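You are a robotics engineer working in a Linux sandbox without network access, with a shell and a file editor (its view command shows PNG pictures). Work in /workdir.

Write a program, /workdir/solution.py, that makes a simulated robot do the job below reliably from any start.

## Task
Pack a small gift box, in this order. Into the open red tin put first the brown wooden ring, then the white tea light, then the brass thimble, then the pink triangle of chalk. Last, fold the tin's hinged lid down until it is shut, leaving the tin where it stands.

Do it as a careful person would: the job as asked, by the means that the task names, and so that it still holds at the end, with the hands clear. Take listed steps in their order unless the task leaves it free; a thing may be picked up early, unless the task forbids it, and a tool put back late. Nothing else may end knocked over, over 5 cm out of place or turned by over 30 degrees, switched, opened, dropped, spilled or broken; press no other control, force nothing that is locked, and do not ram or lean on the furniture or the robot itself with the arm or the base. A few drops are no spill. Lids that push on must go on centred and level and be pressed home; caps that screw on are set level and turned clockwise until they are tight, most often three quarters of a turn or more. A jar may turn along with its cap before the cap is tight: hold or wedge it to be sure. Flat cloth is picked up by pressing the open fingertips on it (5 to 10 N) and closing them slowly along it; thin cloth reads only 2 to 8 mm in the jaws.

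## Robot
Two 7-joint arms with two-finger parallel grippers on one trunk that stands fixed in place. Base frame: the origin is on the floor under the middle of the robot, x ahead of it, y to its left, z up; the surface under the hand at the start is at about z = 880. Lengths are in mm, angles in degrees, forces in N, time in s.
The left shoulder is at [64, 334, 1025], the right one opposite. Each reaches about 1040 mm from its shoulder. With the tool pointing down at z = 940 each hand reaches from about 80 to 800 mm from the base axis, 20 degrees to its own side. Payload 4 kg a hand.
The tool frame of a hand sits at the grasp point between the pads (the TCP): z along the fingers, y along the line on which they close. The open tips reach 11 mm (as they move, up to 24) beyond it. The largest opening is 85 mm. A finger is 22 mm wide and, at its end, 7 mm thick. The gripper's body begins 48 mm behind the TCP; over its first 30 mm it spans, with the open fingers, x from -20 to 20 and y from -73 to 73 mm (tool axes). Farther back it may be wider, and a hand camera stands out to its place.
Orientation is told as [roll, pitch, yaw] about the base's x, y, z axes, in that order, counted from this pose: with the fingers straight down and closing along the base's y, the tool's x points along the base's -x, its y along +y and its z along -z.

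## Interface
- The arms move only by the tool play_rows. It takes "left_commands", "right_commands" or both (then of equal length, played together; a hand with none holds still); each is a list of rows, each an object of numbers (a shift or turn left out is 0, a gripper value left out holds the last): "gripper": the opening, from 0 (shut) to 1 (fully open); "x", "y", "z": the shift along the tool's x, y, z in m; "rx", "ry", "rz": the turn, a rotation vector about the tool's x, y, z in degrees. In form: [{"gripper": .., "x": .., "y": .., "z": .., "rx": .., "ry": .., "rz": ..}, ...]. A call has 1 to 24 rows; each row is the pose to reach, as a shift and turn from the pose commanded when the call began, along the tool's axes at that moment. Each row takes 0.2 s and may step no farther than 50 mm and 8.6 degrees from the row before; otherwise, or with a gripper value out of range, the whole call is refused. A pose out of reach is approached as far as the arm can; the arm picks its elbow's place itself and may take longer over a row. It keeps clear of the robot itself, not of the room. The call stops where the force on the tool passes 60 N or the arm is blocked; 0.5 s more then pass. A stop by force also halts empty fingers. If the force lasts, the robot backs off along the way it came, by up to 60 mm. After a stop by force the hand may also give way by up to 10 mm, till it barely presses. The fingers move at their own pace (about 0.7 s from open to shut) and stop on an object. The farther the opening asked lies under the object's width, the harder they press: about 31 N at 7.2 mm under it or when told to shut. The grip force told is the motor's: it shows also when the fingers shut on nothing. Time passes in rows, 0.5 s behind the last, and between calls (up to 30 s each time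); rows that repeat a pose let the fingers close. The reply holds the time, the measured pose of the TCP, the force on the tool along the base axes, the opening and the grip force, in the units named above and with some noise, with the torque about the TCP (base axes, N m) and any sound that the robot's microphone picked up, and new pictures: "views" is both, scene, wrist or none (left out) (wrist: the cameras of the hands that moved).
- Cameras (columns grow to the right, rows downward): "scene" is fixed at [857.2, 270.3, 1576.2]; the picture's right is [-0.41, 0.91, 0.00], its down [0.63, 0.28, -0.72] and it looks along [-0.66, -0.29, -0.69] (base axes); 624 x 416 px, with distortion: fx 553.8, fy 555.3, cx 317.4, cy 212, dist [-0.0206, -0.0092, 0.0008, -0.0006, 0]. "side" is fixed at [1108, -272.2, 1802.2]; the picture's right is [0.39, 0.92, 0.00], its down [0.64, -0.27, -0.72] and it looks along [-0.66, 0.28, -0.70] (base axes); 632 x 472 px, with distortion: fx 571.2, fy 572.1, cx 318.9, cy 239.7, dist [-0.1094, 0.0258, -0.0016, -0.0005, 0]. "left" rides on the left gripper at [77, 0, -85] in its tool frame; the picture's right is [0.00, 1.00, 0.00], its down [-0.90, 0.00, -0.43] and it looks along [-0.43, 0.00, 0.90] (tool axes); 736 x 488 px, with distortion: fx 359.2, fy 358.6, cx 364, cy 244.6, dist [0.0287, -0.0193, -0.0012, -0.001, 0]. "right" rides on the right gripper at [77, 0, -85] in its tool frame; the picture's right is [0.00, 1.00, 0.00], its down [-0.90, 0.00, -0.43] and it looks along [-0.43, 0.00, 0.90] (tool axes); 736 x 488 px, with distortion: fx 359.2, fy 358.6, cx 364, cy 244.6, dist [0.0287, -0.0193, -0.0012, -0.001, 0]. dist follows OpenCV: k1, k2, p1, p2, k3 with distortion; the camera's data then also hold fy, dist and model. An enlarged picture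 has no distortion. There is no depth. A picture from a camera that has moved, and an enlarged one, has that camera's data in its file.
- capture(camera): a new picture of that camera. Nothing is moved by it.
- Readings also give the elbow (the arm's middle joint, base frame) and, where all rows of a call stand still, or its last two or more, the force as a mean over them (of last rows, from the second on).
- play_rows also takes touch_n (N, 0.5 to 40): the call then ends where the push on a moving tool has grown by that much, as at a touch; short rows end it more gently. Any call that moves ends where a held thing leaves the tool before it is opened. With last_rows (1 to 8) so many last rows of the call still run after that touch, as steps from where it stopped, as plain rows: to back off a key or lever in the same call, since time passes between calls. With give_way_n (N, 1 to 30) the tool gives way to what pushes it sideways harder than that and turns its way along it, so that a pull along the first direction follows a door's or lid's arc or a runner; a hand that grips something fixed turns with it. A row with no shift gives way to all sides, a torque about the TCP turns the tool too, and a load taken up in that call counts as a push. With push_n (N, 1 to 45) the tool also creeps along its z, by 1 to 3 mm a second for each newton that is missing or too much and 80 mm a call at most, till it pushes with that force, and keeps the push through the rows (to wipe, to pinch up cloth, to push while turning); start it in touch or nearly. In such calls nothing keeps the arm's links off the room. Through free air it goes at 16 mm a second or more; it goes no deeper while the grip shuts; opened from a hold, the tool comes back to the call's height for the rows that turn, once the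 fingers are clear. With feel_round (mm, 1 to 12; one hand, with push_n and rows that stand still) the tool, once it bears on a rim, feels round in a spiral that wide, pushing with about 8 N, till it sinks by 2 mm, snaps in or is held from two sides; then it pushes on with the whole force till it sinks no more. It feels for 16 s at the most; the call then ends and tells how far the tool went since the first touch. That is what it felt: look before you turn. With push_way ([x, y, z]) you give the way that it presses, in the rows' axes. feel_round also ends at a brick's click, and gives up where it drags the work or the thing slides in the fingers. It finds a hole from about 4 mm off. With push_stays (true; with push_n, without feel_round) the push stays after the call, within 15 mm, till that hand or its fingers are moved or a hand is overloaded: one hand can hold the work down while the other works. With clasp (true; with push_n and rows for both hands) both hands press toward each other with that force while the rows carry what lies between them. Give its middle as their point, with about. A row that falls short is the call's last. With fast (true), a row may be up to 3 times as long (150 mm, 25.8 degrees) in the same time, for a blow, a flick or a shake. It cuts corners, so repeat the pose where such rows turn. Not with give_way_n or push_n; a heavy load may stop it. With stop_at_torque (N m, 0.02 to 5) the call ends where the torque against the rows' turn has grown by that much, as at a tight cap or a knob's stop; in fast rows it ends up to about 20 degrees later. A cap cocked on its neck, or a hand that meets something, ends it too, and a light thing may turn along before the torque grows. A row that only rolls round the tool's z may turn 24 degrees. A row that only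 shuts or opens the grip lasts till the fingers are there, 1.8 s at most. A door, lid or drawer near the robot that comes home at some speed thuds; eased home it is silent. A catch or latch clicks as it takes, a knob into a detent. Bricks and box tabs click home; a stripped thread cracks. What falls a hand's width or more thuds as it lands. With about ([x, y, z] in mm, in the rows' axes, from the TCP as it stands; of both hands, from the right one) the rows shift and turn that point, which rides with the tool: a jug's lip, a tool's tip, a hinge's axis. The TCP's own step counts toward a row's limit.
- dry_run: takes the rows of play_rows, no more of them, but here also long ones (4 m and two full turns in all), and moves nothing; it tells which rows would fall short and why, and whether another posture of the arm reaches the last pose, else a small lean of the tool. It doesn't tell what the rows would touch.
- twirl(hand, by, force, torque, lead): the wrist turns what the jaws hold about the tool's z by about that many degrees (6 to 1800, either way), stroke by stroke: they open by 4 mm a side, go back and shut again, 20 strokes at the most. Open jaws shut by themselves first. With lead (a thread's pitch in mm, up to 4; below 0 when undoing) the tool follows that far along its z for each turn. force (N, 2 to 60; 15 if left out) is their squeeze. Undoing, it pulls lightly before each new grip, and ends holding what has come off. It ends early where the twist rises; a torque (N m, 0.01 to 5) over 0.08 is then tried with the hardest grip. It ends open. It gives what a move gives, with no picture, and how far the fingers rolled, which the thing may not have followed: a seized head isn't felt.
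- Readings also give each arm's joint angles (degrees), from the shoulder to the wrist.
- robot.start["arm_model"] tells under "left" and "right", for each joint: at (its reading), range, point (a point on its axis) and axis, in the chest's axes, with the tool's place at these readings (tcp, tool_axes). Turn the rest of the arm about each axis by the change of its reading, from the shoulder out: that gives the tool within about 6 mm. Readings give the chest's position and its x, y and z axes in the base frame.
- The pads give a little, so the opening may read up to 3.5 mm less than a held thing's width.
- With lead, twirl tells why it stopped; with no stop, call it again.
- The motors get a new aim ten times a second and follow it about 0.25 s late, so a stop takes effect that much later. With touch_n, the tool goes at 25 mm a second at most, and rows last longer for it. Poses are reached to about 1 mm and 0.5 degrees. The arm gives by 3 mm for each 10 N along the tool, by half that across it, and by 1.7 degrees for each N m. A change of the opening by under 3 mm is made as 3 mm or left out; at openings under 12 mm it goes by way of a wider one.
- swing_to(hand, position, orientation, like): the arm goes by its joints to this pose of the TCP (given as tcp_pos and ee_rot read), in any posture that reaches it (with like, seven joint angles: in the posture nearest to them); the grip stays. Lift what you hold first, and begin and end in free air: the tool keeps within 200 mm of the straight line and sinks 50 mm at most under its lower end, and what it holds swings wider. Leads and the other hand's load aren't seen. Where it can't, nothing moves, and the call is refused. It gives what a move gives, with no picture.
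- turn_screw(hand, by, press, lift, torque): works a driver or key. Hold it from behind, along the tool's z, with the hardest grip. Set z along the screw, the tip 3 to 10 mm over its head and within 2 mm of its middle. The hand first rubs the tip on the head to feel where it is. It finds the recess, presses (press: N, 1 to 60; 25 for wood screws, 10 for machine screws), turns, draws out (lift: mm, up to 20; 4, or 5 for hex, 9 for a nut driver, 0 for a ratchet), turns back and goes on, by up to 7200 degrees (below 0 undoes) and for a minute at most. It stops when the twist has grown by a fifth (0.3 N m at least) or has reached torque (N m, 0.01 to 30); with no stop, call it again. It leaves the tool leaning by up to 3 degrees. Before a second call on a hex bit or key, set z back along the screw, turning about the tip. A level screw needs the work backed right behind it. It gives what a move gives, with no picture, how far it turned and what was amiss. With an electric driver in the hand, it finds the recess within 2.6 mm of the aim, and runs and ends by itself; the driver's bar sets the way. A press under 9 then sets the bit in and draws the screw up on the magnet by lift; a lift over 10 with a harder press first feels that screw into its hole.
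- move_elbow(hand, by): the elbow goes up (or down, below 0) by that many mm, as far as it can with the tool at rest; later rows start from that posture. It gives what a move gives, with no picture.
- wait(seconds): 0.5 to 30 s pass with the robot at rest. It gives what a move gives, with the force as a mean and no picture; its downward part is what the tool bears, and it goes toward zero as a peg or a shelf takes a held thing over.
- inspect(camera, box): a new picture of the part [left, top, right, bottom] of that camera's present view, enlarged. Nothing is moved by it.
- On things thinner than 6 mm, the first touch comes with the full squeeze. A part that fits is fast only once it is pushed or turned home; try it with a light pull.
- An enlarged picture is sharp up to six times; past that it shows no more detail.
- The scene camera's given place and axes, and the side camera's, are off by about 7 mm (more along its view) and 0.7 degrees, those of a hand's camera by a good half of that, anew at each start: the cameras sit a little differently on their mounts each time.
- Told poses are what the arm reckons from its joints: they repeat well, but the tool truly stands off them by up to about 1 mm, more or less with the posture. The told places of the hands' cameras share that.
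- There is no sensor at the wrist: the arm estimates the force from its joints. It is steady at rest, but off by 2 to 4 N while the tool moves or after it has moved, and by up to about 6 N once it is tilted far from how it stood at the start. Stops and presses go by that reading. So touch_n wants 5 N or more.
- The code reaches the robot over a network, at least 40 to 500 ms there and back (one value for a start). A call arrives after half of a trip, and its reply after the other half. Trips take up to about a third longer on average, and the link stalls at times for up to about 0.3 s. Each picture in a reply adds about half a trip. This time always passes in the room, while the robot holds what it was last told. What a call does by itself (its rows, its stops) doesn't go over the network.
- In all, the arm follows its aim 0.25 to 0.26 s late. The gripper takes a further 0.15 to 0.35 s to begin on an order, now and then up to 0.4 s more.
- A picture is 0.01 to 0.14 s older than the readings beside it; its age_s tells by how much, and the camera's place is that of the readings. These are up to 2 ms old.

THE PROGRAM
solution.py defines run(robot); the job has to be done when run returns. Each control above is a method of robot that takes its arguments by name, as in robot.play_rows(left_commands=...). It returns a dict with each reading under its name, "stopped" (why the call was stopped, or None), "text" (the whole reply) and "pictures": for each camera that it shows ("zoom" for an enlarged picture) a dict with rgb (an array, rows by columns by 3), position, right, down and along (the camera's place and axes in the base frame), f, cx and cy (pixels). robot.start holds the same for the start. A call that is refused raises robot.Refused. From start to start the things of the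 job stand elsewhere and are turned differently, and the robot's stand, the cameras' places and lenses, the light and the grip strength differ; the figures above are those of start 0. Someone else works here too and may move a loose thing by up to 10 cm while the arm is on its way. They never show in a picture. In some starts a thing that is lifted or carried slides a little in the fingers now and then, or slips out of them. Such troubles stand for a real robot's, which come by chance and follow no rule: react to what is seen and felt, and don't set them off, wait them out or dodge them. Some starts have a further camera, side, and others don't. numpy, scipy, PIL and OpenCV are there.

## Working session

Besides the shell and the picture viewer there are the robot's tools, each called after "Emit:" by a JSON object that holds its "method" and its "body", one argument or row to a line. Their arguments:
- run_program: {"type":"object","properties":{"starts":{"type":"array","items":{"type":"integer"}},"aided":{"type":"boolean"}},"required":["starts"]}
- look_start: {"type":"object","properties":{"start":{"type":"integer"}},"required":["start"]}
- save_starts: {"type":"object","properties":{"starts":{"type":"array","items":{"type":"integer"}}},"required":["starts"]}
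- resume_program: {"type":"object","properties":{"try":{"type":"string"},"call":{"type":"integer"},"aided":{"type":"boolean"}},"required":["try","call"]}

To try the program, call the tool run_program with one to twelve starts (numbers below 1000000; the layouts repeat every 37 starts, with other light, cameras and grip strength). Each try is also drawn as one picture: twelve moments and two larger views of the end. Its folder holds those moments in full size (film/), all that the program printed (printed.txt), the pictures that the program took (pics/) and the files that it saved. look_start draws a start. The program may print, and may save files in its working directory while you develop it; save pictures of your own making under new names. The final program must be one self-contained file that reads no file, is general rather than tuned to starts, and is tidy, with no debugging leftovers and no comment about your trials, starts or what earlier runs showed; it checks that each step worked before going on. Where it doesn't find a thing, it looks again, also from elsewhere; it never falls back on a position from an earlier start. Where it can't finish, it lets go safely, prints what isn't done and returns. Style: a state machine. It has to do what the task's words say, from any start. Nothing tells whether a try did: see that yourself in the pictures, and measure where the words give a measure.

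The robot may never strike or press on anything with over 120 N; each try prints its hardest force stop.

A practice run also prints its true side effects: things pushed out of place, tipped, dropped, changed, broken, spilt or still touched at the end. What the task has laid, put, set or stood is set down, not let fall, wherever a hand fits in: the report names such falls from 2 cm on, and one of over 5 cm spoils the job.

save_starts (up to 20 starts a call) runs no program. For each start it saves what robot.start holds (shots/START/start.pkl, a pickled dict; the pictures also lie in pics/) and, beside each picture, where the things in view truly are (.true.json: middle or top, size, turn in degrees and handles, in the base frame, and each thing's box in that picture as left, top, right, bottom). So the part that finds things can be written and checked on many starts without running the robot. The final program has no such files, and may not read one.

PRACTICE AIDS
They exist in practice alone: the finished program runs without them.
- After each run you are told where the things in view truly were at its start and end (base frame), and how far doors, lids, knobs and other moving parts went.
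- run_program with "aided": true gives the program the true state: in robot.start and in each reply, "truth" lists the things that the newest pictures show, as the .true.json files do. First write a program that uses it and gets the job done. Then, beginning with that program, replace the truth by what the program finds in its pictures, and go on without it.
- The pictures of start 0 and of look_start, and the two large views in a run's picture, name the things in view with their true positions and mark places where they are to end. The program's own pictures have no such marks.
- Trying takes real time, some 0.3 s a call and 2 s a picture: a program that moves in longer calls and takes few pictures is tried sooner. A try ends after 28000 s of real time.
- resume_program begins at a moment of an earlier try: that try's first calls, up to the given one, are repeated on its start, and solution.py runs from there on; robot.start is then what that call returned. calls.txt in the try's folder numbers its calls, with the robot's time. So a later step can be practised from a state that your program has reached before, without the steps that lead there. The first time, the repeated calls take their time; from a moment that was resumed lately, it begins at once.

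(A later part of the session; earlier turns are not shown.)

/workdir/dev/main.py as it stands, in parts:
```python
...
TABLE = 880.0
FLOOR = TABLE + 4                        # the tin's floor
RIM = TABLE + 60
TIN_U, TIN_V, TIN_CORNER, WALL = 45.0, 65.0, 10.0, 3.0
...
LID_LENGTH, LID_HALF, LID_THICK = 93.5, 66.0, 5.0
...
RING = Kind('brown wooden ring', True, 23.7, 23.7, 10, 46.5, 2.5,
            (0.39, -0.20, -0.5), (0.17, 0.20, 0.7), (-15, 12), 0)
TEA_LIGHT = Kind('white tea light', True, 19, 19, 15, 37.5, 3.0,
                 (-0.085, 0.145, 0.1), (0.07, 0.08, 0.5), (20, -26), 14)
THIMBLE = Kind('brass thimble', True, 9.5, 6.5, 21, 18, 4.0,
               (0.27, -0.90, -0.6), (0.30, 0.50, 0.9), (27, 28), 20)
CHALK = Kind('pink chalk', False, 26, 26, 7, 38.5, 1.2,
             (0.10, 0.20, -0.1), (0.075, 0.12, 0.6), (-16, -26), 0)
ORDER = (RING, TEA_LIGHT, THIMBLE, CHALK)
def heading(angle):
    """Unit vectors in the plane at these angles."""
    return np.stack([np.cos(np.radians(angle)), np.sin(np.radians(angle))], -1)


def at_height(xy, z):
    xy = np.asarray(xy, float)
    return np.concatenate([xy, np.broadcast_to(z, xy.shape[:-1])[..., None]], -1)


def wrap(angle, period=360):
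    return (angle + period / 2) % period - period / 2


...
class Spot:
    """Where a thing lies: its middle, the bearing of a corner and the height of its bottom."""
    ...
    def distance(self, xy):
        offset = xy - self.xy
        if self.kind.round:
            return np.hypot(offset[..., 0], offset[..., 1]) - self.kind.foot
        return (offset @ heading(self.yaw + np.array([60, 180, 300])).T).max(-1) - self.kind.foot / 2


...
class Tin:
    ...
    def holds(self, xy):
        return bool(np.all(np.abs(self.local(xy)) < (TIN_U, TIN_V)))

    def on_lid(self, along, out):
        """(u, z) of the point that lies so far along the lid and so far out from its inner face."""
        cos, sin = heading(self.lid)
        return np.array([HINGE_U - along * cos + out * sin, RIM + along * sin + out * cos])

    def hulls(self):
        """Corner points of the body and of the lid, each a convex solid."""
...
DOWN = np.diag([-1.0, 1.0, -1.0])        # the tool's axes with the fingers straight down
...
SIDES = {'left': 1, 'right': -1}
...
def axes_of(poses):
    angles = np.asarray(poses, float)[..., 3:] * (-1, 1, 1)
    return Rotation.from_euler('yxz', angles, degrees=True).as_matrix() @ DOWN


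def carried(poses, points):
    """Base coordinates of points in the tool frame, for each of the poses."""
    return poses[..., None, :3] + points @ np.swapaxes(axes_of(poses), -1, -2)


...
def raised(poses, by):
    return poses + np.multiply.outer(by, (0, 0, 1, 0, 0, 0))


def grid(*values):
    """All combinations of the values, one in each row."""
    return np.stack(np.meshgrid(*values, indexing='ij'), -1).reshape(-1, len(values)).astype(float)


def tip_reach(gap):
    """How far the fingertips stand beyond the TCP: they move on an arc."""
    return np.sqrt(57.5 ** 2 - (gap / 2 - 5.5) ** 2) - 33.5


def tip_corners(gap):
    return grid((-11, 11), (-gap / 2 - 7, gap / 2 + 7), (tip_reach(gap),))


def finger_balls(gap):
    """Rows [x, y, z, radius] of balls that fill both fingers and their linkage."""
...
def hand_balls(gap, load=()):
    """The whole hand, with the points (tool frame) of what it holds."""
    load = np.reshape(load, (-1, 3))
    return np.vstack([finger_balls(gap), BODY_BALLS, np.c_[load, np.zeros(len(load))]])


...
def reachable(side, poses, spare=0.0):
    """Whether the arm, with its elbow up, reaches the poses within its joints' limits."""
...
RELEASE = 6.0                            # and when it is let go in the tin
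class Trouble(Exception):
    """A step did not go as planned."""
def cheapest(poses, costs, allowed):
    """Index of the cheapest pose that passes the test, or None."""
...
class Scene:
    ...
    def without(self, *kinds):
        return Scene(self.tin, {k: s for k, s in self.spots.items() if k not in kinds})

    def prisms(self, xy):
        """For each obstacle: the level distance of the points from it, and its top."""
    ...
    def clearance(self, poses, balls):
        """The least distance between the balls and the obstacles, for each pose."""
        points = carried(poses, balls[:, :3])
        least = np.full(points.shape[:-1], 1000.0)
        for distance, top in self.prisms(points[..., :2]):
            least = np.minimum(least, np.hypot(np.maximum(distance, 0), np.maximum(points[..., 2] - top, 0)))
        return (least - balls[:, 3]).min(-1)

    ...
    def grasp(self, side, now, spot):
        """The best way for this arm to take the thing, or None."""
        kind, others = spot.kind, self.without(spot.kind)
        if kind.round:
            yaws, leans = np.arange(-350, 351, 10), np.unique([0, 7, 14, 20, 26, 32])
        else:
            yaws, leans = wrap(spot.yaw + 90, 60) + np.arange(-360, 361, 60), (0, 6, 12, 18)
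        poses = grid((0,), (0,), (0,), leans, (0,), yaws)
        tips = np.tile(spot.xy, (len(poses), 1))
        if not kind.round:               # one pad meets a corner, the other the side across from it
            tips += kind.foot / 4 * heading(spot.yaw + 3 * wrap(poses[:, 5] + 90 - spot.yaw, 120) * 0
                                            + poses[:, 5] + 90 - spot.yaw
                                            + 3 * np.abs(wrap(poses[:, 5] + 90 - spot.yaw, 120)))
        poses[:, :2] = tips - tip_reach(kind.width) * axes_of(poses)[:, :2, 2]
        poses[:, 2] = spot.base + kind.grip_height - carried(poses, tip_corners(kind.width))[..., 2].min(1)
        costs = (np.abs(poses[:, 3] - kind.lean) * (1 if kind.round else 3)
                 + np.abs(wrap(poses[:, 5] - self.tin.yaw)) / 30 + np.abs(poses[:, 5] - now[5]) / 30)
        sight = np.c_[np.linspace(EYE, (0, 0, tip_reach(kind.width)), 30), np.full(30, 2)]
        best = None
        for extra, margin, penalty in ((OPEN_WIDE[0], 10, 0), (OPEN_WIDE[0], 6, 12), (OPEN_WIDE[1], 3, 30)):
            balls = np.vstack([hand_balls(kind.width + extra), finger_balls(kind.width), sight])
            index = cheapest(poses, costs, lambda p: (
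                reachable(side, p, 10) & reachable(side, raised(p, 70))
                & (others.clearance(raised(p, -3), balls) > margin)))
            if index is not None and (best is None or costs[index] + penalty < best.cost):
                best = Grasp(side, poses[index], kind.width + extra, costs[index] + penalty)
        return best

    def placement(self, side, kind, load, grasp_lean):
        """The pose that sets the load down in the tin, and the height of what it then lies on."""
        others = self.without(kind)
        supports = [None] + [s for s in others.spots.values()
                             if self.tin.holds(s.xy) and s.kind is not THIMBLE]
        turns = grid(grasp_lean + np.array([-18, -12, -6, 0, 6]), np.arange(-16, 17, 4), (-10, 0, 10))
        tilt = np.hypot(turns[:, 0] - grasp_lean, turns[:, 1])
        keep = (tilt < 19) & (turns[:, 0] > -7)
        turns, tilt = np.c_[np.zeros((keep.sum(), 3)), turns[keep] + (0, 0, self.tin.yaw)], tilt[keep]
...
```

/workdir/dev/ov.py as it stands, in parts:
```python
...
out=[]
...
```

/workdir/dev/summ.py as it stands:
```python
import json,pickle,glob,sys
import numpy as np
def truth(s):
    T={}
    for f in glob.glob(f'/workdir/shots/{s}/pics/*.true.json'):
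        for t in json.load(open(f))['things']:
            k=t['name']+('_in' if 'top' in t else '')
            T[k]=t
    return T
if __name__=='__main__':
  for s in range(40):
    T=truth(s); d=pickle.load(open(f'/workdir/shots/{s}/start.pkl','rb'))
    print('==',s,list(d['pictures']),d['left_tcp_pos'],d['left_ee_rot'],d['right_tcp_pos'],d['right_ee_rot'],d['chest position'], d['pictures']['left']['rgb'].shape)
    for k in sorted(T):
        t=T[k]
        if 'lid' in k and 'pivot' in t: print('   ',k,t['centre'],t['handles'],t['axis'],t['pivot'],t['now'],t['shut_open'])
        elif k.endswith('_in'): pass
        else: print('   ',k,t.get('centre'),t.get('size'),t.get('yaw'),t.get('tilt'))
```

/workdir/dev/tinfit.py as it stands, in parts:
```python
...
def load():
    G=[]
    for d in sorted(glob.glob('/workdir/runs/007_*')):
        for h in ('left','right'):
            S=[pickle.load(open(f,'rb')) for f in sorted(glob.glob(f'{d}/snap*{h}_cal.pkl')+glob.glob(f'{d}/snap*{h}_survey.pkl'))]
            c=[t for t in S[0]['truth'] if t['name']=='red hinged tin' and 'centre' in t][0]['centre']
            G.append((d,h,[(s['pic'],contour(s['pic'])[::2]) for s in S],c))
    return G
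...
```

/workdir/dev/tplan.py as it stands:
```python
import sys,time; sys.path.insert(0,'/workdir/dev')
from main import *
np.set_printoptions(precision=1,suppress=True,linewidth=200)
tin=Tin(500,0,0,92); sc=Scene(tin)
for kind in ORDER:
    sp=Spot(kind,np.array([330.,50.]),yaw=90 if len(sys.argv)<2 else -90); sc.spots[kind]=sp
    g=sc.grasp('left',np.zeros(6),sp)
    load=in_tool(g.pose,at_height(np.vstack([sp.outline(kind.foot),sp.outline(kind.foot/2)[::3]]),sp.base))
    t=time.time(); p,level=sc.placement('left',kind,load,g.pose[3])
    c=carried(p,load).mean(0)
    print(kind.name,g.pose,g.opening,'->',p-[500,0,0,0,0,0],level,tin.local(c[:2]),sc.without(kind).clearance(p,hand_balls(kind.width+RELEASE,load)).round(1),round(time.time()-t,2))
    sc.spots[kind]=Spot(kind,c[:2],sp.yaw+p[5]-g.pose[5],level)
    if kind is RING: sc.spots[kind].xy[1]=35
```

```bash
cd /workdir/dev && python - <<'E'
s=open('main.py').read()
a=s.index("        if not kind.round:               # one pad meets")
b=s.index("        poses[:, :2] = tips - tip_reach")
s=s[:a]+'''        if not kind.round:               # one pad meets a corner, the other the side across from it
            closing = poses[:, 5] + 90
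            corner = np.where(np.abs(wrap(closing - spot.yaw, 120)) < 30, closing, closing + 180)
            tips += kind.foot / 4 * heading(corner)
'''+s[b:]
s=s[:s.index("    def placement(self")]
s+='''    def fits(self, poses, tests):
        """Which of the poses pass all the tests, each a set of balls and its least clearance."""
        good = np.ones(len(poses), bool)
        for balls, margin in tests:
            if good.any():
                good[good] = self.clearance(poses[good], balls) > margin
        return good

    def placement(self, side, kind, load, grasp_lean):
        """The pose that sets the load down in the tin, and the height of what it then lies on.

        The rim leaves the knuckles little room, so the hand tips toward the wall that it serves.
        The floor comes first; failing that, the thing is laid on one that is already there.
        """
        others = self.without(kind)
        turns = grid((0,), (0,), (0,), np.arange(-18, 7, 6), np.arange(-16, 17, 4), (-10, 0, 10))
        tilt = np.hypot(turns[:, 3], turns[:, 4])
        turn_costs = 0.4 * tilt + 0.2 * np.abs(turns[:, 5])
        turns += (0, 0, 0, grasp_lean, 0, self.tin.yaw)
        keep = (tilt < 19) & (turns[:, 3] > -7)
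        turns, turn_costs = turns[keep], turn_costs[keep]
        lowest = carried(turns, np.vstack([load, tip_corners(kind.width)]))[..., 2].min(1)
        turns[:, :3] = -at_height(carried(turns, load).mean(1)[:, :2], lowest)
        shut, opened = hand_balls(kind.width, load), finger_balls(kind.width + RELEASE)
        sites = self.tin.place(grid(np.arange(-31, 32, 1.5), np.arange(-44, 45, 1.5)))
        supports = [s for s in others.spots.values() if self.tin.holds(s.xy) and s.kind is not THIMBLE]
        for margin, support in [(3.5, None), (2.5, None)] + [(2.5, s) for s in supports] + [(1.0, None)]:
            scene, level, wish = others, FLOOR, self.tin.place(kind.berth)
            if support is not None:
                scene, level, wish = others.without(support.kind), support.top, support.xy
            room = np.min([distance for distance, top in scene.prisms(sites) if top > level], axis=0)
            free = room > margin + kind.foot * (1 if kind.round else 0.5)
            xy = sites[free if support is None else free & (support.distance(sites) < -10)]
            poses = (np.c_[at_height(xy, level), np.zeros((len(xy), 3))][:, None] + turns).reshape(-1, 6)
            costs = (np.linalg.norm(xy - wish, axis=1)[:, None] + turn_costs).ravel()
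            tests = ((shut[::9], margin), (shut, margin), (opened, margin - 2))
            best = cheapest(poses, costs, lambda p: reachable(side, p) & scene.fits(p, tests))
            if best is not None:
                return poses[best], level
        raise Trouble('there is no room for it in the tin')

    def nudge(self, side, spot):
        """The first and last pose in which the shut fingers slide a thing to the tin's end, or None."""
        u, v = self.tin.local(spot.xy)
        end = TIN_V - WALL - spot.kind.foot - 1.5
        if end - v < 4:
            return None
        tips = self.tin.place([(u, v - spot.kind.foot - 16.5), (u, end - spot.kind.foot - 12.5)])
        balls, others = hand_balls(0), self.without(spot.kind)
        for lean, roll in itertools.product((0, 8, 16), (0, -6, -12, -18)):
            poses = np.c_[tips, np.zeros(2), [(lean, roll, self.tin.yaw), (lean, 0, self.tin.yaw)]]
            poses[:, :2] -= tip_reach(0) * axes_of(poses)[:, :2, 2]
            poses[:, 2] = FLOOR + 3 - carried(poses, tip_corners(0))[..., 2].min(1)
            if np.all(reachable(side, poses)) and others.clearance(poses, balls).min() > 3.5:
                return poses
        return None

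    def fold(self, side):
        """The path on which the shut fingertips push the lid over from behind, or None."""
        angles = np.linspace(self.tin.lid + 12, 6, 60)
        along = np.interp(angles, (0, 100), (74, 88))     # far out, or the tin would slide instead
        arc = np.array([replace(self.tin, lid=a).on_lid(r, LID_THICK) for a, r in zip(angles, along)])
        contact = at_height(self.tin.place(arc * (1, 0)), arc[:, 1])
        for roll, lean in itertools.product((0, 10 * SIDES[side] * -1), (0, 6, 12, 18)):
            path = np.tile([0.0, 0.0, 0.0, lean, roll, self.tin.yaw], (len(arc), 1))
            path[:, :3] = contact - axes_of(path[0]) @ (11, 0, tip_reach(0))
            if np.all(reachable(side, path, 10)) and reachable(side, raised(path[0], 45)):
                return path
        return None


# ---------------------------------------------------------------------------- seeing

SURE = 0.55                              # the least score at which a thing counts as seen


def tint(rgb):
    """Log red/green, log blue/green and log green: the first two hardly change in shade."""
    red, green, blue = np.moveaxis(np.log(rgb + 4.0), -1, 0)
    return np.stack([red - green, blue - green, green], -1)


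def convex(points):
    return points[cv2.convexHull(points.astype(np.float32), returnPoints=False)[:, 0]]


def filled(shape, corners):
    """The convex hull of the points (column, row), drawn into a mask of this shape."""
    mask = np.zeros(shape, np.uint8)
    cv2.fillConvexPoly(mask, np.rint(convex(corners) * 16).astype(np.int32), 1, shift=4)
    return mask


def outside_by(points, corners):
    """How far the points lie outside the convex hull of the corners (below 0: inside)."""
    hull = convex(corners)
    edges = np.roll(hull, -1, 0) - hull
    normals = edges[:, ::-1] * (1, -1) / (np.linalg.norm(edges, axis=1, keepdims=True) + 1e-12)
    return (points @ normals.T - (hull * normals).sum(1)).max(1)


class View:
    """A picture with its camera.  The mount is the camera's shift and turn from its told place."""

    def __init__(self, picture, mount=(0,) * 6, cover=()):
        self.rgb = cv2.GaussianBlur(picture['rgb'].astype(np.float32), (0, 0), 0.7)
        self.f, self.dist = picture['f'], np.array(picture['dist'], float)
        self.lens = np.array([[self.f, 0, picture['cx']], [0, picture['fy'], picture['cy']], [0, 0, 1]])
        self.told = np.array(picture['position']), np.array([picture[k] for k in ('right', 'down', 'along')]).T
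        self.remount(np.array(mount, float))
        self.hidden = np.zeros(self.rgb.shape[:2], np.uint8)
        for *centre, radius in cover:
            depth = (centre - self.eye) @ self.axes[:, 2]
            if depth > 25:
                at = np.rint(self.pixels(np.array(centre))).astype(int).tolist()
                cv2.circle(self.hidden, at, int(self.f * (radius + 2.5) / depth), 1, -1)

    def remount(self, mount):
        place, axes = self.told
        self.eye = place + axes @ mount[:3]
        self.axes = axes @ Rotation.from_rotvec(mount[3:], degrees=True).as_matrix()

    def ideal(self, points):
        """Where points would show without distortion, at a focal length of 1."""
        local = (points - self.eye) @ self.axes
        return local[..., :2] / np.maximum(local[..., 2:], 5)

    def pixels(self, points):
        x, y = np.moveaxis(self.ideal(points), -1, 0)
        k1, k2, p1, p2 = self.dist[:4]
        r2 = np.minimum(x * x + y * y, 1.5)
        scale = 1 + k1 * r2 + k2 * r2 * r2 + 2 * (p1 * np.clip(y, -1, 1) + p2 * np.clip(x, -1, 1))
        return np.stack([x * scale + p2 * r2, y * scale + p1 * r2, np.ones_like(x)], -1) @ self.lens[:2].T

    def onto(self, points, level):
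        """Where the lines of sight through the points meet a level plane."""
        rays = points - self.eye
        return self.eye[:2] + rays[..., :2] * (level - self.eye[2]) / rays[..., 2:]

    def plan(self, image, centre, level, count, step):
        """A square of the image as seen from above on a level plane, and the places of its cells."""
        ticks = step * np.arange(-count, count + 1)
        xy = centre + np.stack(np.meshgrid(ticks, ticks), -1)
        return cv2.remap(image, self.pixels(at_height(xy, level)).astype(np.float32), None, cv2.INTER_LINEAR), xy

    def table_tint(self, near):
        colours = self.plan(self.rgb, near, TABLE, 50, 4.0)[0].reshape(-1, 3)
        colours = colours[colours[:, 1] > 80]
        return np.median(tint(colours), axis=0) if len(colours) > 500 else None

    def red_blobs(self):
        """For each red patch: its filled mask and its outline (as in ideal), finer than a pixel."""
        red, green, blue = np.moveaxis(self.rgb, -1, 0)
        mask = (red - np.maximum(green, blue) > 0.38 * red + 3) & (green - blue < 0.2 * (red - blue) + 3)
        unseen = cv2.dilate(np.pad(self.hidden[1:-1, 1:-1], 1, constant_values=1), np.ones((7, 7)))
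        blobs = []
        for contour in cv2.findContours(mask.astype(np.uint8), cv2.RETR_EXTERNAL, cv2.CHAIN_APPROX_NONE)[0]:
            x, y = contour[::2, 0].T
            x, y = x[unseen[y, x] == 0], y[unseen[y, x] == 0]
            if cv2.contourArea(contour) < 500 or len(x) < 20:
                continue
            blob = cv2.drawContours(np.zeros_like(self.hidden), [contour], -1, 1, -1)
            dy, dx = np.gradient(cv2.GaussianBlur(blob.astype(np.float32), (0, 0), 2.0))
            outward = -np.c_[dx[y, x], dy[y, x]] / (np.hypot(dx[y, x], dy[y, x])[:, None] + 1e-9)
            steps = np.arange(-2.0, 4.1, 0.5)
            across = (np.c_[x, y][:, None] + outward[:, None] * steps[:, None]).astype(np.float32)
            change = np.linalg.norm(np.diff(cv2.remap(self.rgb, across, None, cv2.INTER_LINEAR), axis=1), axis=2)
            weights = np.maximum(change - change.max(1, keepdims=True) / 2, 0) + 1e-9
            edge = np.c_[x, y] + outward * (weights @ (steps[1:] - 0.25) / weights.sum(1))[:, None]
            blobs.append((blob, cv2.undistortPoints(edge[:, None], self.lens, self.dist)[:, 0]))
        return blobs

    def silhouette(self, tin):
        return np.maximum(*(filled(self.hidden.shape, self.pixels(hull)) for hull in tin.hulls()))

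    def tin_outline(self, tin):
        """The outline of the red patches that lie where the tin is expected."""
        expected = self.silhouette(tin)
        edges = [edge for blob, edge in self.red_blobs() if (blob & expected).sum() > 0.3 * blob.sum()]
        return np.vstack(edges) if edges else np.zeros((0, 2))

    def misfit(self, outline, tin):
        """By how many pixels each point of the outline misses the silhouette of the tin."""
        return self.f * np.minimum(*(outside_by(outline, self.ideal(hull)) for hull in tin.hulls()))

    def fit_tin(self, guess, outline=None):
        """The tin that best explains the outline, and the share of the outline that it explains."""
        outline = self.tin_outline(guess) if outline is None else outline
        if len(outline) < 40:
            return guess, 0.0
        x = start = np.array([guess.x, guess.y, guess.yaw, guess.lid])
        for scale in (10, 3, 0.7):
            x = least_squares(lambda x: np.r_[self.misfit(outline, Tin(*x)), 0.3 * (x - start)], x,
                              loss='cauchy', f_scale=scale, max_nfev=25).x
        return Tin(*x), np.mean(np.abs(self.misfit(outline, Tin(*x))) < 2)

    def find_tin(self):
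        """The tin, wherever it stands in the picture, or None."""
        best, best_overlap = None, 0.75
        blobs = self.red_blobs()
        red = sum(blob for blob, _ in blobs)
        for blob, outline in blobs:
            xy = self.onto(self.eye + self.axes @ np.r_[outline.mean(0), 1], RIM)
            for yaw in (0, 90, -90, 180):
                guess = Tin(*xy, yaw, 92)
                tin, explained = self.fit_tin(guess, outline[::3] if len(outline) > 120 else outline)
                shape = self.silhouette(tin)
                overlap = (red * shape).sum() / (shape | blob).sum()
                if explained > 0.5 and overlap > best_overlap and 60 < tin.lid < 115:
                    best, best_overlap = replace(tin, yaw=wrap(tin.yaw)), overlap
        return best

    def likeness(self, kind, table_tint):
        """For each pixel, how well its colour suits the thing, from 0 to 1."""
        off = (((tint(self.rgb) - table_tint - kind.tint) / kind.spread) ** 2).sum(-1)
        return (1 / (1 + off ** 2)).astype(np.float32)

    def guesses(self, kind, likeness, centre):
        """Places at which a patch of the thing's colour and size stands out."""
        image, xy = self.plan(likeness, centre, TABLE + kind.height * 0.7, 150, 3.0)
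        size = kind.width / 3.0
        response = cv2.GaussianBlur(image, (0, 0), size / 4) - cv2.GaussianBlur(image, (0, 0), size / 1.5)
        peaks = (response > 0.15) & (response == cv2.dilate(response, np.ones((11, 11))))
        return xy[peaks][np.argsort(-response[peaks])[:3]]

    def match(self, likeness, guess):
        """The thing's place near the guess, and a score that is 1 for a perfect match."""
        kind, spot, score = guess.kind, guess, 0.0
        for step, search, yaws in ((1.5, 10, np.arange(0, 120, 10)), (0.5, 6, np.arange(-6, 7, 1.5))):
            face = spot.outline(kind.head)
            half = int(min(np.abs(self.onto(spot.hull(), spot.top) - spot.xy).max(), 60) / step + 8 / step)
            image, xy = self.plan(likeness, spot.xy, spot.top, half + search, step)
            around, size, results = spot, (2 * half + 1,) * 2, []
            for yaw in (0,) if kind.round else yaws:
                turned = replace(around, yaw=around.yaw + yaw)
                whole = filled(size, (self.onto(turned.hull(), around.top) - around.xy) / step + half)
                face = whole if kind is THIMBLE else filled(size, (turned.outline(kind.head) - around.xy) / step + half)
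                band = (cv2.distanceTransform(1 - whole, cv2.DIST_L2, 3) < 6 / step) & (whole == 0)
                kernel = (face / face.sum() - band / band.sum()).astype(np.float32)
                _, peak, _, (column, row) = cv2.minMaxLoc(cv2.matchTemplate(image, kernel, cv2.TM_CCORR))
                results.append((peak, replace(turned, xy=xy[row + half, column + half])))
            score, spot = max(results, key=lambda result: result[0])
        return spot, score


def calibrate(views, tin):
    """The mount of a hand camera and the tin's place, from views of the tin from several sides."""
    outlines = [view.tin_outline(tin) for view in views]

    def misfits(x):
        for view in views:
            view.remount(x[4:10])
        return np.concatenate([view.misfit(outline, Tin(*x[:4])) - x[10] for view, outline in zip(views, outlines)])

    doubt = np.array([6, 6, 6, 0.6, 0.6, 0.6, 0.5])       # of the mount and of the blur at edges
    x = np.r_[tin.x, tin.y, tin.yaw, tin.lid, np.zeros(7)]
    for scale in (4, 0.6):
        x = least_squares(lambda x: np.r_[misfits(x), x[4:] / doubt], x, loss='cauchy', f_scale=scale, max_nfev=30).x
    if sum(len(outline) > 60 for outline in outlines) < 3 or np.mean(np.abs(misfits(x)) < 2) < 0.6:
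        raise Trouble('the views of the tin do not agree')
    return x[4:10], Tin(*x[:4])
'''
open('main.py','w').write(s)
E
cat > tsee.py <<'E'
import sys,time,pickle,glob; sys.path.insert(0,'/workdir/dev')
from main import *
from summ import truth
np.set_printoptions(precision=2,suppress=True,linewidth=200)
NAMES={RING:'cedar ring',TEA_LIGHT:'tea light',THIMBLE:'thimble',CHALK:'tailors chalk'}
def true_spot(kind,T):
    t=[x for x in T if x['name']==NAMES[kind]]
    return t[0] if t else None
def mkview(s,h,mount=np.zeros(6)):
    l=s['last']; R=Rotation.from_euler('xyz',l[h+'_ee_rot'],degrees=True).as_matrix()@DOWN
    b=finger_balls(min(l[h+'_finger_gap'],85)); cover=np.c_[np.array(l[h+'_tcp_pos'])+b[:,:3]@R.T,b[:,3]]
    return View(s['pic'],mount,cover)
if __name__=='__main__':
  E={k:[] for k in ORDER}; TE=[]
  for d in sorted(glob.glob('/workdir/runs/007_*')):
    st=int(d.split('start')[1]); c=truth(st)['red hinged tin']['centre']
    for h in ('left','right'):
        S={f:pickle.load(open(f,'rb')) for f in sorted(glob.glob(f'{d}/snap*{h}_*.pkl'))}
        V=[mkview(s,h) for f,s in S.items() if 'cal' in f or 'survey' in f]
        t0=time.time(); tin0=V[0].find_tin(); t1=time.time()
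        if tin0 is None: print(d,h,'NO TIN'); continue
        m,tin=calibrate(V,tin0); tt=V[0].table_tint(tin.xy)
        TE.append(np.r_[tin0.xy-c[:2],tin0.yaw,tin.xy-c[:2],tin.yaw,tin.lid,m,t1-t0,time.time()-t1])
        for f,s in S.items():
            v=mkview(s,h,m)
            for k in ORDER:
                L=v.likeness(k,tt); R=[v.match(L,Spot(k,xy)) for xy in v.guesses(k,L,tin.xy)]
                t=true_spot(k,s['truth'])
                for sp,sc in R:
                    e=sp.xy-t['centre'][:2] if t else np.array([99,99.])
                    if k is CHALK and t:
                        e=min((e+6.5*heading(sp.yaw+a) for a in (0,120,240)),key=np.linalg.norm)
                    E[k].append((f,sc,e,np.linalg.norm(at_height(sp.xy,880)-v.eye)))
  print(np.mean(TE,0));print(np.std(TE,0))
  for k in ORDER:
    good=[x for x in E[k] if np.linalg.norm(x[2])<12]; bad=[x for x in E[k] if np.linalg.norm(x[2])>=12]
    print(k.name,len(good),'score pct',np.percentile([x[1] for x in good],[2,5,10,25,50,90]),'bad',sorted([(round(x[1],2),x[0][18:-4],x[2].round()) for x in bad],key=lambda x:-x[0])[:4])
    for tag in ('near','item','survey'):
        e=np.array([x[2] for x in good if tag in x[0] and x[1]>SURE and (tag=='survey' or x[3]<360)])
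        if len(e): print('   ',tag,len(e),e.mean(0),e.std(0),np.abs(e).max(0))
E
time python tsee.py; python tplan.py; python tplan.py x
```

```text
brown wooden ring [330.   50.  903.7   0.    0.    0. ] 62.5 -> [-14.5   8.2 910.8   0.    8.    0. ] 884.0 [-14.5  11.5] 3.8 0.01
white tea light [324.6  50.  907.4  14.    0.    0. ] 53.5 -> [ 10.2 -18.6 915.3  20.  -16.    0. ] 884.0 [ 18.5 -26. ] 4.6 0.01
brass thimble [321.8  50.  910.2  20.    0.    0. ] 34.0 -> [ 19.3  21.7 915.5  20.   12.    0. ] 884.0 [27.5 28. ] 4.1 0.01
pink chalk [330.   56.5 903.5   0.    0.    0. ] 54.5 -> [-14.5  23.5 921.3   0.   12.    0. ] 894.0 [-14.5  22. ] 0.6 0.48
brown wooden ring [330.   50.  903.7   0.    0.    0. ] 62.5 -> [-14.5   8.2 910.8   0.    8.    0. ] 884.0 [-14.5  11.5] 3.8 0.01
white tea light [324.6  50.  907.4  14.    0.    0. ] 53.5 -> [ 10.2 -18.6 915.3  20.  -16.    0. ] 884.0 [ 18.5 -26. ] 4.6 0.01
brass thimble [321.8  50.  910.2  20.    0.    0. ] 34.0 -> [ 19.3  21.7 915.5  20.   12.    0. ] 884.0 [27.5 28. ] 4.1 0.01
pink chalk [330.   43.5 903.5   0.    0.    0. ] 54.5 -> [-14.5  24.3 920.    0.    8.    0. ] 894.0 [-14.5  34. ] 0.7 0.34Traceback (most recent call last):
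  File "/workdir/dev/tsee.py", line 22, in <module>
    m,tin=calibrate(V,tin0); tt=V[0].table_tint(tin.xy)
          ~~~~~~~~~^^^^^^^^
  File "/workdir/dev/main.py", line 647, in calibrate
    raise Trouble('the views of the tin do not agree')
main.Trouble: the views of the tin do not agree

real	0m2.558s
user	0m3.309s
sys	0m0.088s
```

```bash
cd /workdir/dev && wc -l main.py && cat > t3.py <<'E'
from tsee import *
ims=[]
for d in sorted(glob.glob('/workdir/runs/007_*'))[:6]:
  for h in ('left','right'):
    S={f:pickle.load(open(f,'rb')) for f in sorted(glob.glob(f'{d}/snap*{h}_*.pkl'))}
    V=[mkview(s,h) for f,s in S.items() if 'cal' in f or 'survey' in f]
    t=V[0].find_tin(); print(d,h,t)
    if t is None: continue
    print([len(v.tin_outline(t)) for v in V])
    try: print(calibrate(V,t))
    except Trouble as e:
        print(e)
        if len(ims)<4:
          for v in V:
            im=v.rgb.astype(np.uint8).copy(); im[v.hidden>0]//=2; im[v.hidden>0,2]=150
            o=v.tin_outline(t); p=(o*v.f+[v.lens[0,2],v.lens[1,2]]).astype(int)
            for q in p: cv2.circle(im,q.tolist(),1,(0,255,0),-1)
            cv2.drawContours(im,cv2.findContours(v.silhouette(t),0,1)[0],-1,(0,255,255),1)
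            ims.append(im)
cv2.imwrite('m1.png',np.vstack([np.hstack(ims[:2]),np.hstack(ims[2:4])])[:,:,::-1])
E
python t3.py
```

```text
648 main.py
/workdir/runs/007_start1 left Tin(x=np.float64(548.0722217179425), y=np.float64(-44.730652607468386), yaw=np.float64(179.57267962916143), lid=np.float64(89.57229375907873))
[169, 583, 318, 560]
the views of the tin do not agree
/workdir/runs/007_start1 right Tin(x=np.float64(442.84028805610154), y=np.float64(-48.02435500585263), yaw=np.float64(-0.045531767674845014), lid=np.float64(92.0))
[332, 545, 621, 324]
(array([-5.67,  2.44, -2.82, -0.44,  0.32, -0.  ]), Tin(x=np.float64(449.6135015440509), y=np.float64(-49.91577554311492), yaw=np.float64(0.0875018592181753), lid=np.float64(92.32011354541446)))
/workdir/runs/007_start12 left Tin(x=np.float64(649.2006938803283), y=np.float64(-56.238212543674), yaw=np.float64(-179.6369740902158), lid=np.float64(92.73357623912965))
[162, 264, 298, 460]
the views of the tin do not agree
/workdir/runs/007_start12 right Tin(x=np.float64(546.8060933089934), y=np.float64(-55.94691390604219), yaw=np.float64(0.003678681865181943), lid=np.float64(92.0))
[334, 604, 640, 330]
(array([ 2.04,  3.47,  1.78,  0.03,  0.59, -0.05]), Tin(x=np.float64(550.4020488197883), y=np.float64(-49.31535078609878), yaw=np.float64(0.15050483229940206), lid=np.float64(92.0357985324014)))
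/workdir/runs/007_start14 left Tin(x=np.float64(445.37799059446866), y=np.float64(2.5252721772693354), yaw=np.float64(-0.3568259936216691), lid=np.float64(92.0))
[340, 587, 638, 335]
(array([-3.15,  2.02,  2.7 , -0.39,  0.17, -0.33]), Tin(x=np.float64(450.9757687656055), y=np.float64(0.966357550611939), yaw=np.float64(0.21836278705425854), lid=np.float64(91.8808967522121)))
/workdir/runs/007_start14 right Tin(x=np.float64(449.4991980219599), y=np.float64(1.2885869052612655), yaw=np.float64(0.1485634095833177), lid=np.float64(92.0))
[332, 601, 657, 742]
(array([ 0.67, -0.68, -6.05, -0.09,  0.1 ,  0.02]), Tin(x=np.float64(450.1101285040759), y=np.float64(0.7106351137968986), yaw=np.float64(0.1907015072117461), lid=np.float64(92.2403986701021)))
/workdir/runs/007_start16 left Tin(x=np.float64(495.37591934723054), y=np.float64(-94.71424799566007), yaw=np.float64(0.22681526009395725), lid=np.float64(92.0))
[327, 577, 610, 842]
(array([-5.14,  1.73, -4.33, -0.22, -0.28, -0.27]), Tin(x=np.float64(499.95746888344763), y=np.float64(-99.74739172091331), yaw=np.float64(0.28959648468833804), lid=np.float64(91.60253909715291)))
/workdir/runs/007_start16 right Tin(x=np.float64(603.8172568640593), y=np.float64(-106.97042974205625), yaw=np.float64(179.61755674871478), lid=np.float64(87.85730133337596))
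[170, 313, 336, 442]
the views of the tin do not agree
/workdir/runs/007_start20 left Tin(x=np.float64(650.6402036439575), y=np.float64(1.6365153582966294), yaw=np.float64(-179.5376562819214), lid=np.float64(93.25603258003399))
[163, 282, 299, 512]
the views of the tin do not agree
/workdir/runs/007_start20 right Tin(x=np.float64(544.172845804908), y=np.float64(3.8861752664399707), yaw=np.float64(-0.880982368956694), lid=np.float64(92.0))
[337, 593, 646, 333]
(array([-2.45,  2.82,  3.91, -0.35, -0.19, -0.8 ]), Tin(x=np.float64(550.6803837937771), y=np.float64(0.4349196168032563), yaw=np.float64(0.1967641179898532), lid=np.float64(92.33069168394407)))
/workdir/runs/007_start25 left Tin(x=np.float64(557.9037966520652), y=np.float64(-57.181539545895745), yaw=np.float64(0.8853986664851163), lid=np.float64(92.0))
[331, 549, 607, 690]
(array([ 3.37, -2.27, -5.81,  0.72,  0.37,  0.07]), Tin(x=np.float64(549.4717628324407), y=np.float64(-50.39731880863576), yaw=np.float64(0.1347486749151236), lid=np.float64(92.14638831773412)))
/workdir/runs/007_start25 right Tin(x=np.float64(649.5925247687773), y=np.float64(-51.999993240661695), yaw=np.float64(179.75770728353757), lid=np.float64(92.88544079477701))
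[163, 285, 290, 382]
the views of the tin do not agree
```

View /workdir/dev/m1.png

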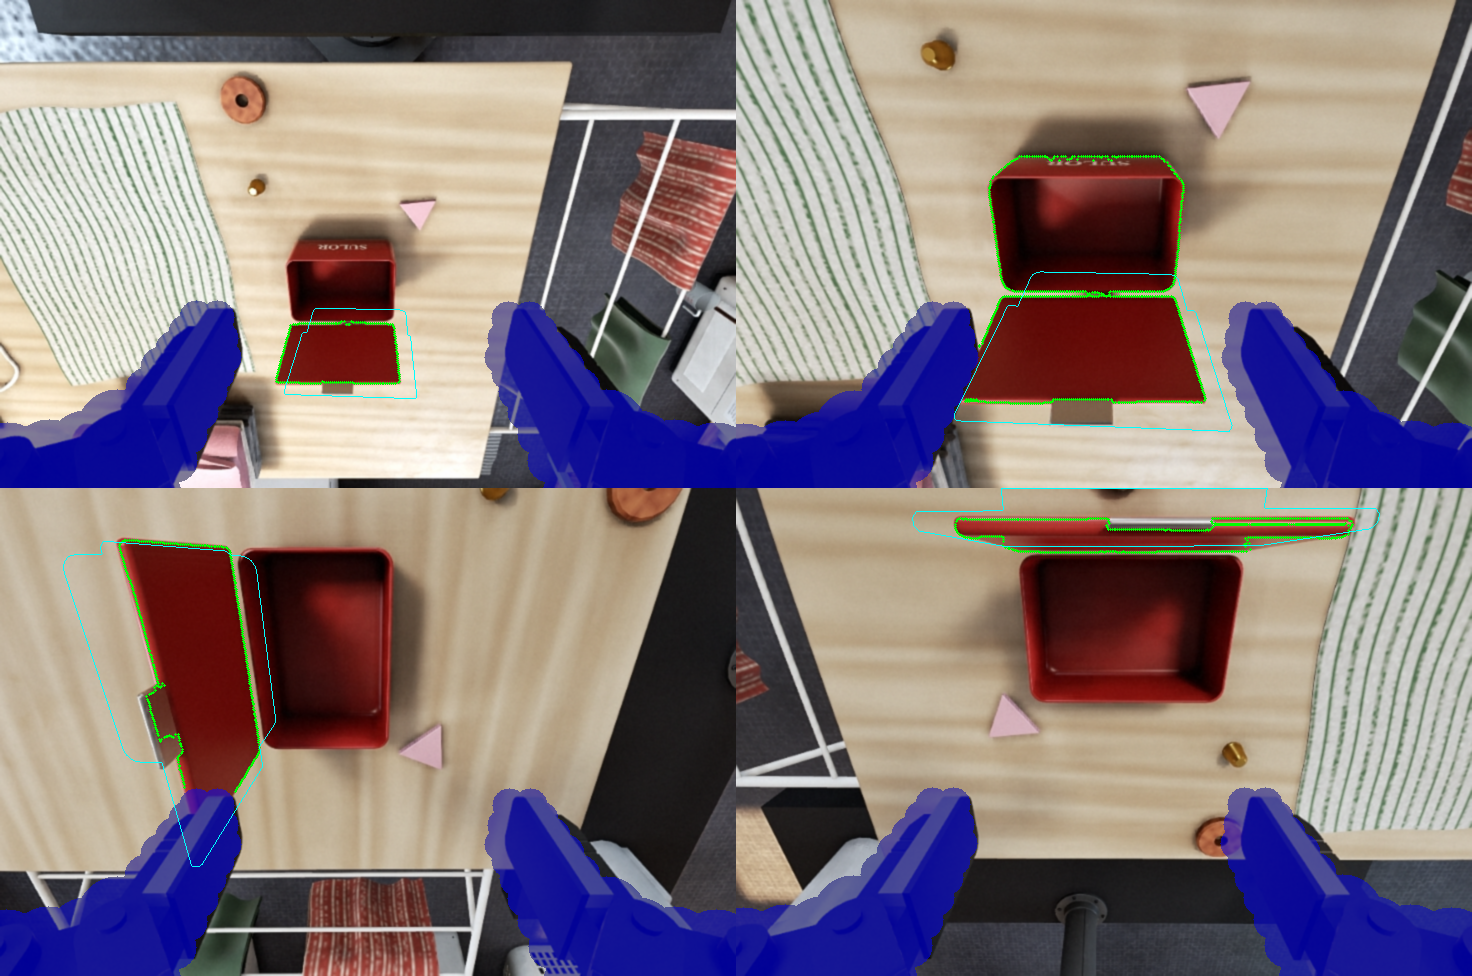

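```bash
cd /workdir/dev && python - <<'E'
s=open('main.py').read()
a=s.index("    def find_tin(self):")
b=s.index("    def likeness(self")
s=s[:a]+'''    def find_tin(self):
        """The open tin, wherever it stands in the picture, or None."""
        best, best_overlap = None, 0.75
        blobs = self.red_blobs()
        places = [self.onto(self.eye + self.axes @ np.r_[edge.mean(0), 1], RIM) for _, edge in blobs]
        for xy in places:
            near = [blob for blob, other in zip(blobs, places) if np.linalg.norm(other - xy) < 170]
            red, outline = sum(blob for blob, _ in near), np.vstack([edge for _, edge in near])
            for yaw in (0, 90, -90, 180):
                tin, explained = self.fit_tin(Tin(*xy, yaw, 92), outline[::1 + len(outline) // 150])
                shape = self.silhouette(tin) & (self.hidden == 0)
                overlap = (red & shape).sum() / (red | shape).sum()
                if explained > 0.5 and overlap > best_overlap and 60 < tin.lid < 115:
                    best, best_overlap = replace(tin, yaw=wrap(tin.yaw)), overlap
        return best

'''+s[b:]
open('main.py','w').write(s)
E
time python tsee.py
```

```text
[-2.16 -0.43  0.18  0.15  0.43  0.09 92.19 -0.13  0.89 -2.45 -0.1   0.13 -0.02  1.55  0.37]
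[3.76 4.18 0.51 0.64 0.6  0.12 0.23 2.68 2.34 4.57 0.26 0.25 0.38 0.4  0.08]
brown wooden ring 123 score pct [0.32 0.36 0.44 0.66 0.73 0.79] bad [(0.68, 'start6/snap_09_left_near', array([ 6., 29.])), (0.29, 'start1/snap_11_left_cal', array([ 1., 14.])), (0.25, 'start20/snap_14_left_item', array([267., -10.])), (0.25, 'start28/snap_07_left_cal', array([410.,  19.]))]
    near 14 [-0.59  0.23] [0.5  0.47] [1.54 0.93]
    item 20 [-0.45  0.45] [0.7  0.78] [1.53 2.19]
    survey 22 [-0.6   0.56] [0.84 0.69] [2.53 2.23]
white tea light 110 score pct [0.49 0.64 0.81 0.85 0.87 0.9 ] bad [(0.69, 'start20/snap_03_right_cal', array([-195., -348.])), (0.67, 'start28/snap_03_right_cal', array([-372., -419.])), (0.66, 'start4/snap_00_right_survey', array([ 613., -190.])), (0.64, 'start4/snap_02_right_cal', array([344., -81.]))]
    near 12 [ 0.17 -0.99] [3.19 1.42] [8.03 4.9 ]
    item 27 [-0.15 -0.1 ] [0.67 0.76] [1.42 1.64]
    survey 20 [-0.12  0.25] [0.9  0.87] [2.04 1.71]
brass thimble 140 score pct [0.19 0.27 0.4  0.49 0.56 0.64] bad []
    near 10 [-0.57  0.33] [0.83 0.75] [2.43 1.87]
    item 24 [-0.28  0.15] [0.61 0.59] [1.53 1.47]
    survey 9 [-0.98  0.43] [0.79 0.47] [2.53 1.27]
pink chalk 112 score pct [0.35 0.44 0.58 0.78 0.86 0.89] bad [(0.74, 'start9/snap_02_right_cal', array([ 496., -363.])), (0.64, 'start1/snap_02_right_cal', array([ 453., -368.])), (0.62, 'start28/snap_02_right_cal', array([ 584., -400.])), (0.62, 'start4/snap_00_right_survey', array([ 515., -408.]))]
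    near 7 [ 0.2  -0.15] [0.6  0.94] [1.12 2.27]
    item 21 [0.19 0.08] [1.32 0.9 ] [4.03 1.9 ]
    survey 23 [-0.01  0.34] [1.29 1.22] [3.54 2.74]
real	1m6.115s
user	1m15.329s
sys	0m0.461s
```

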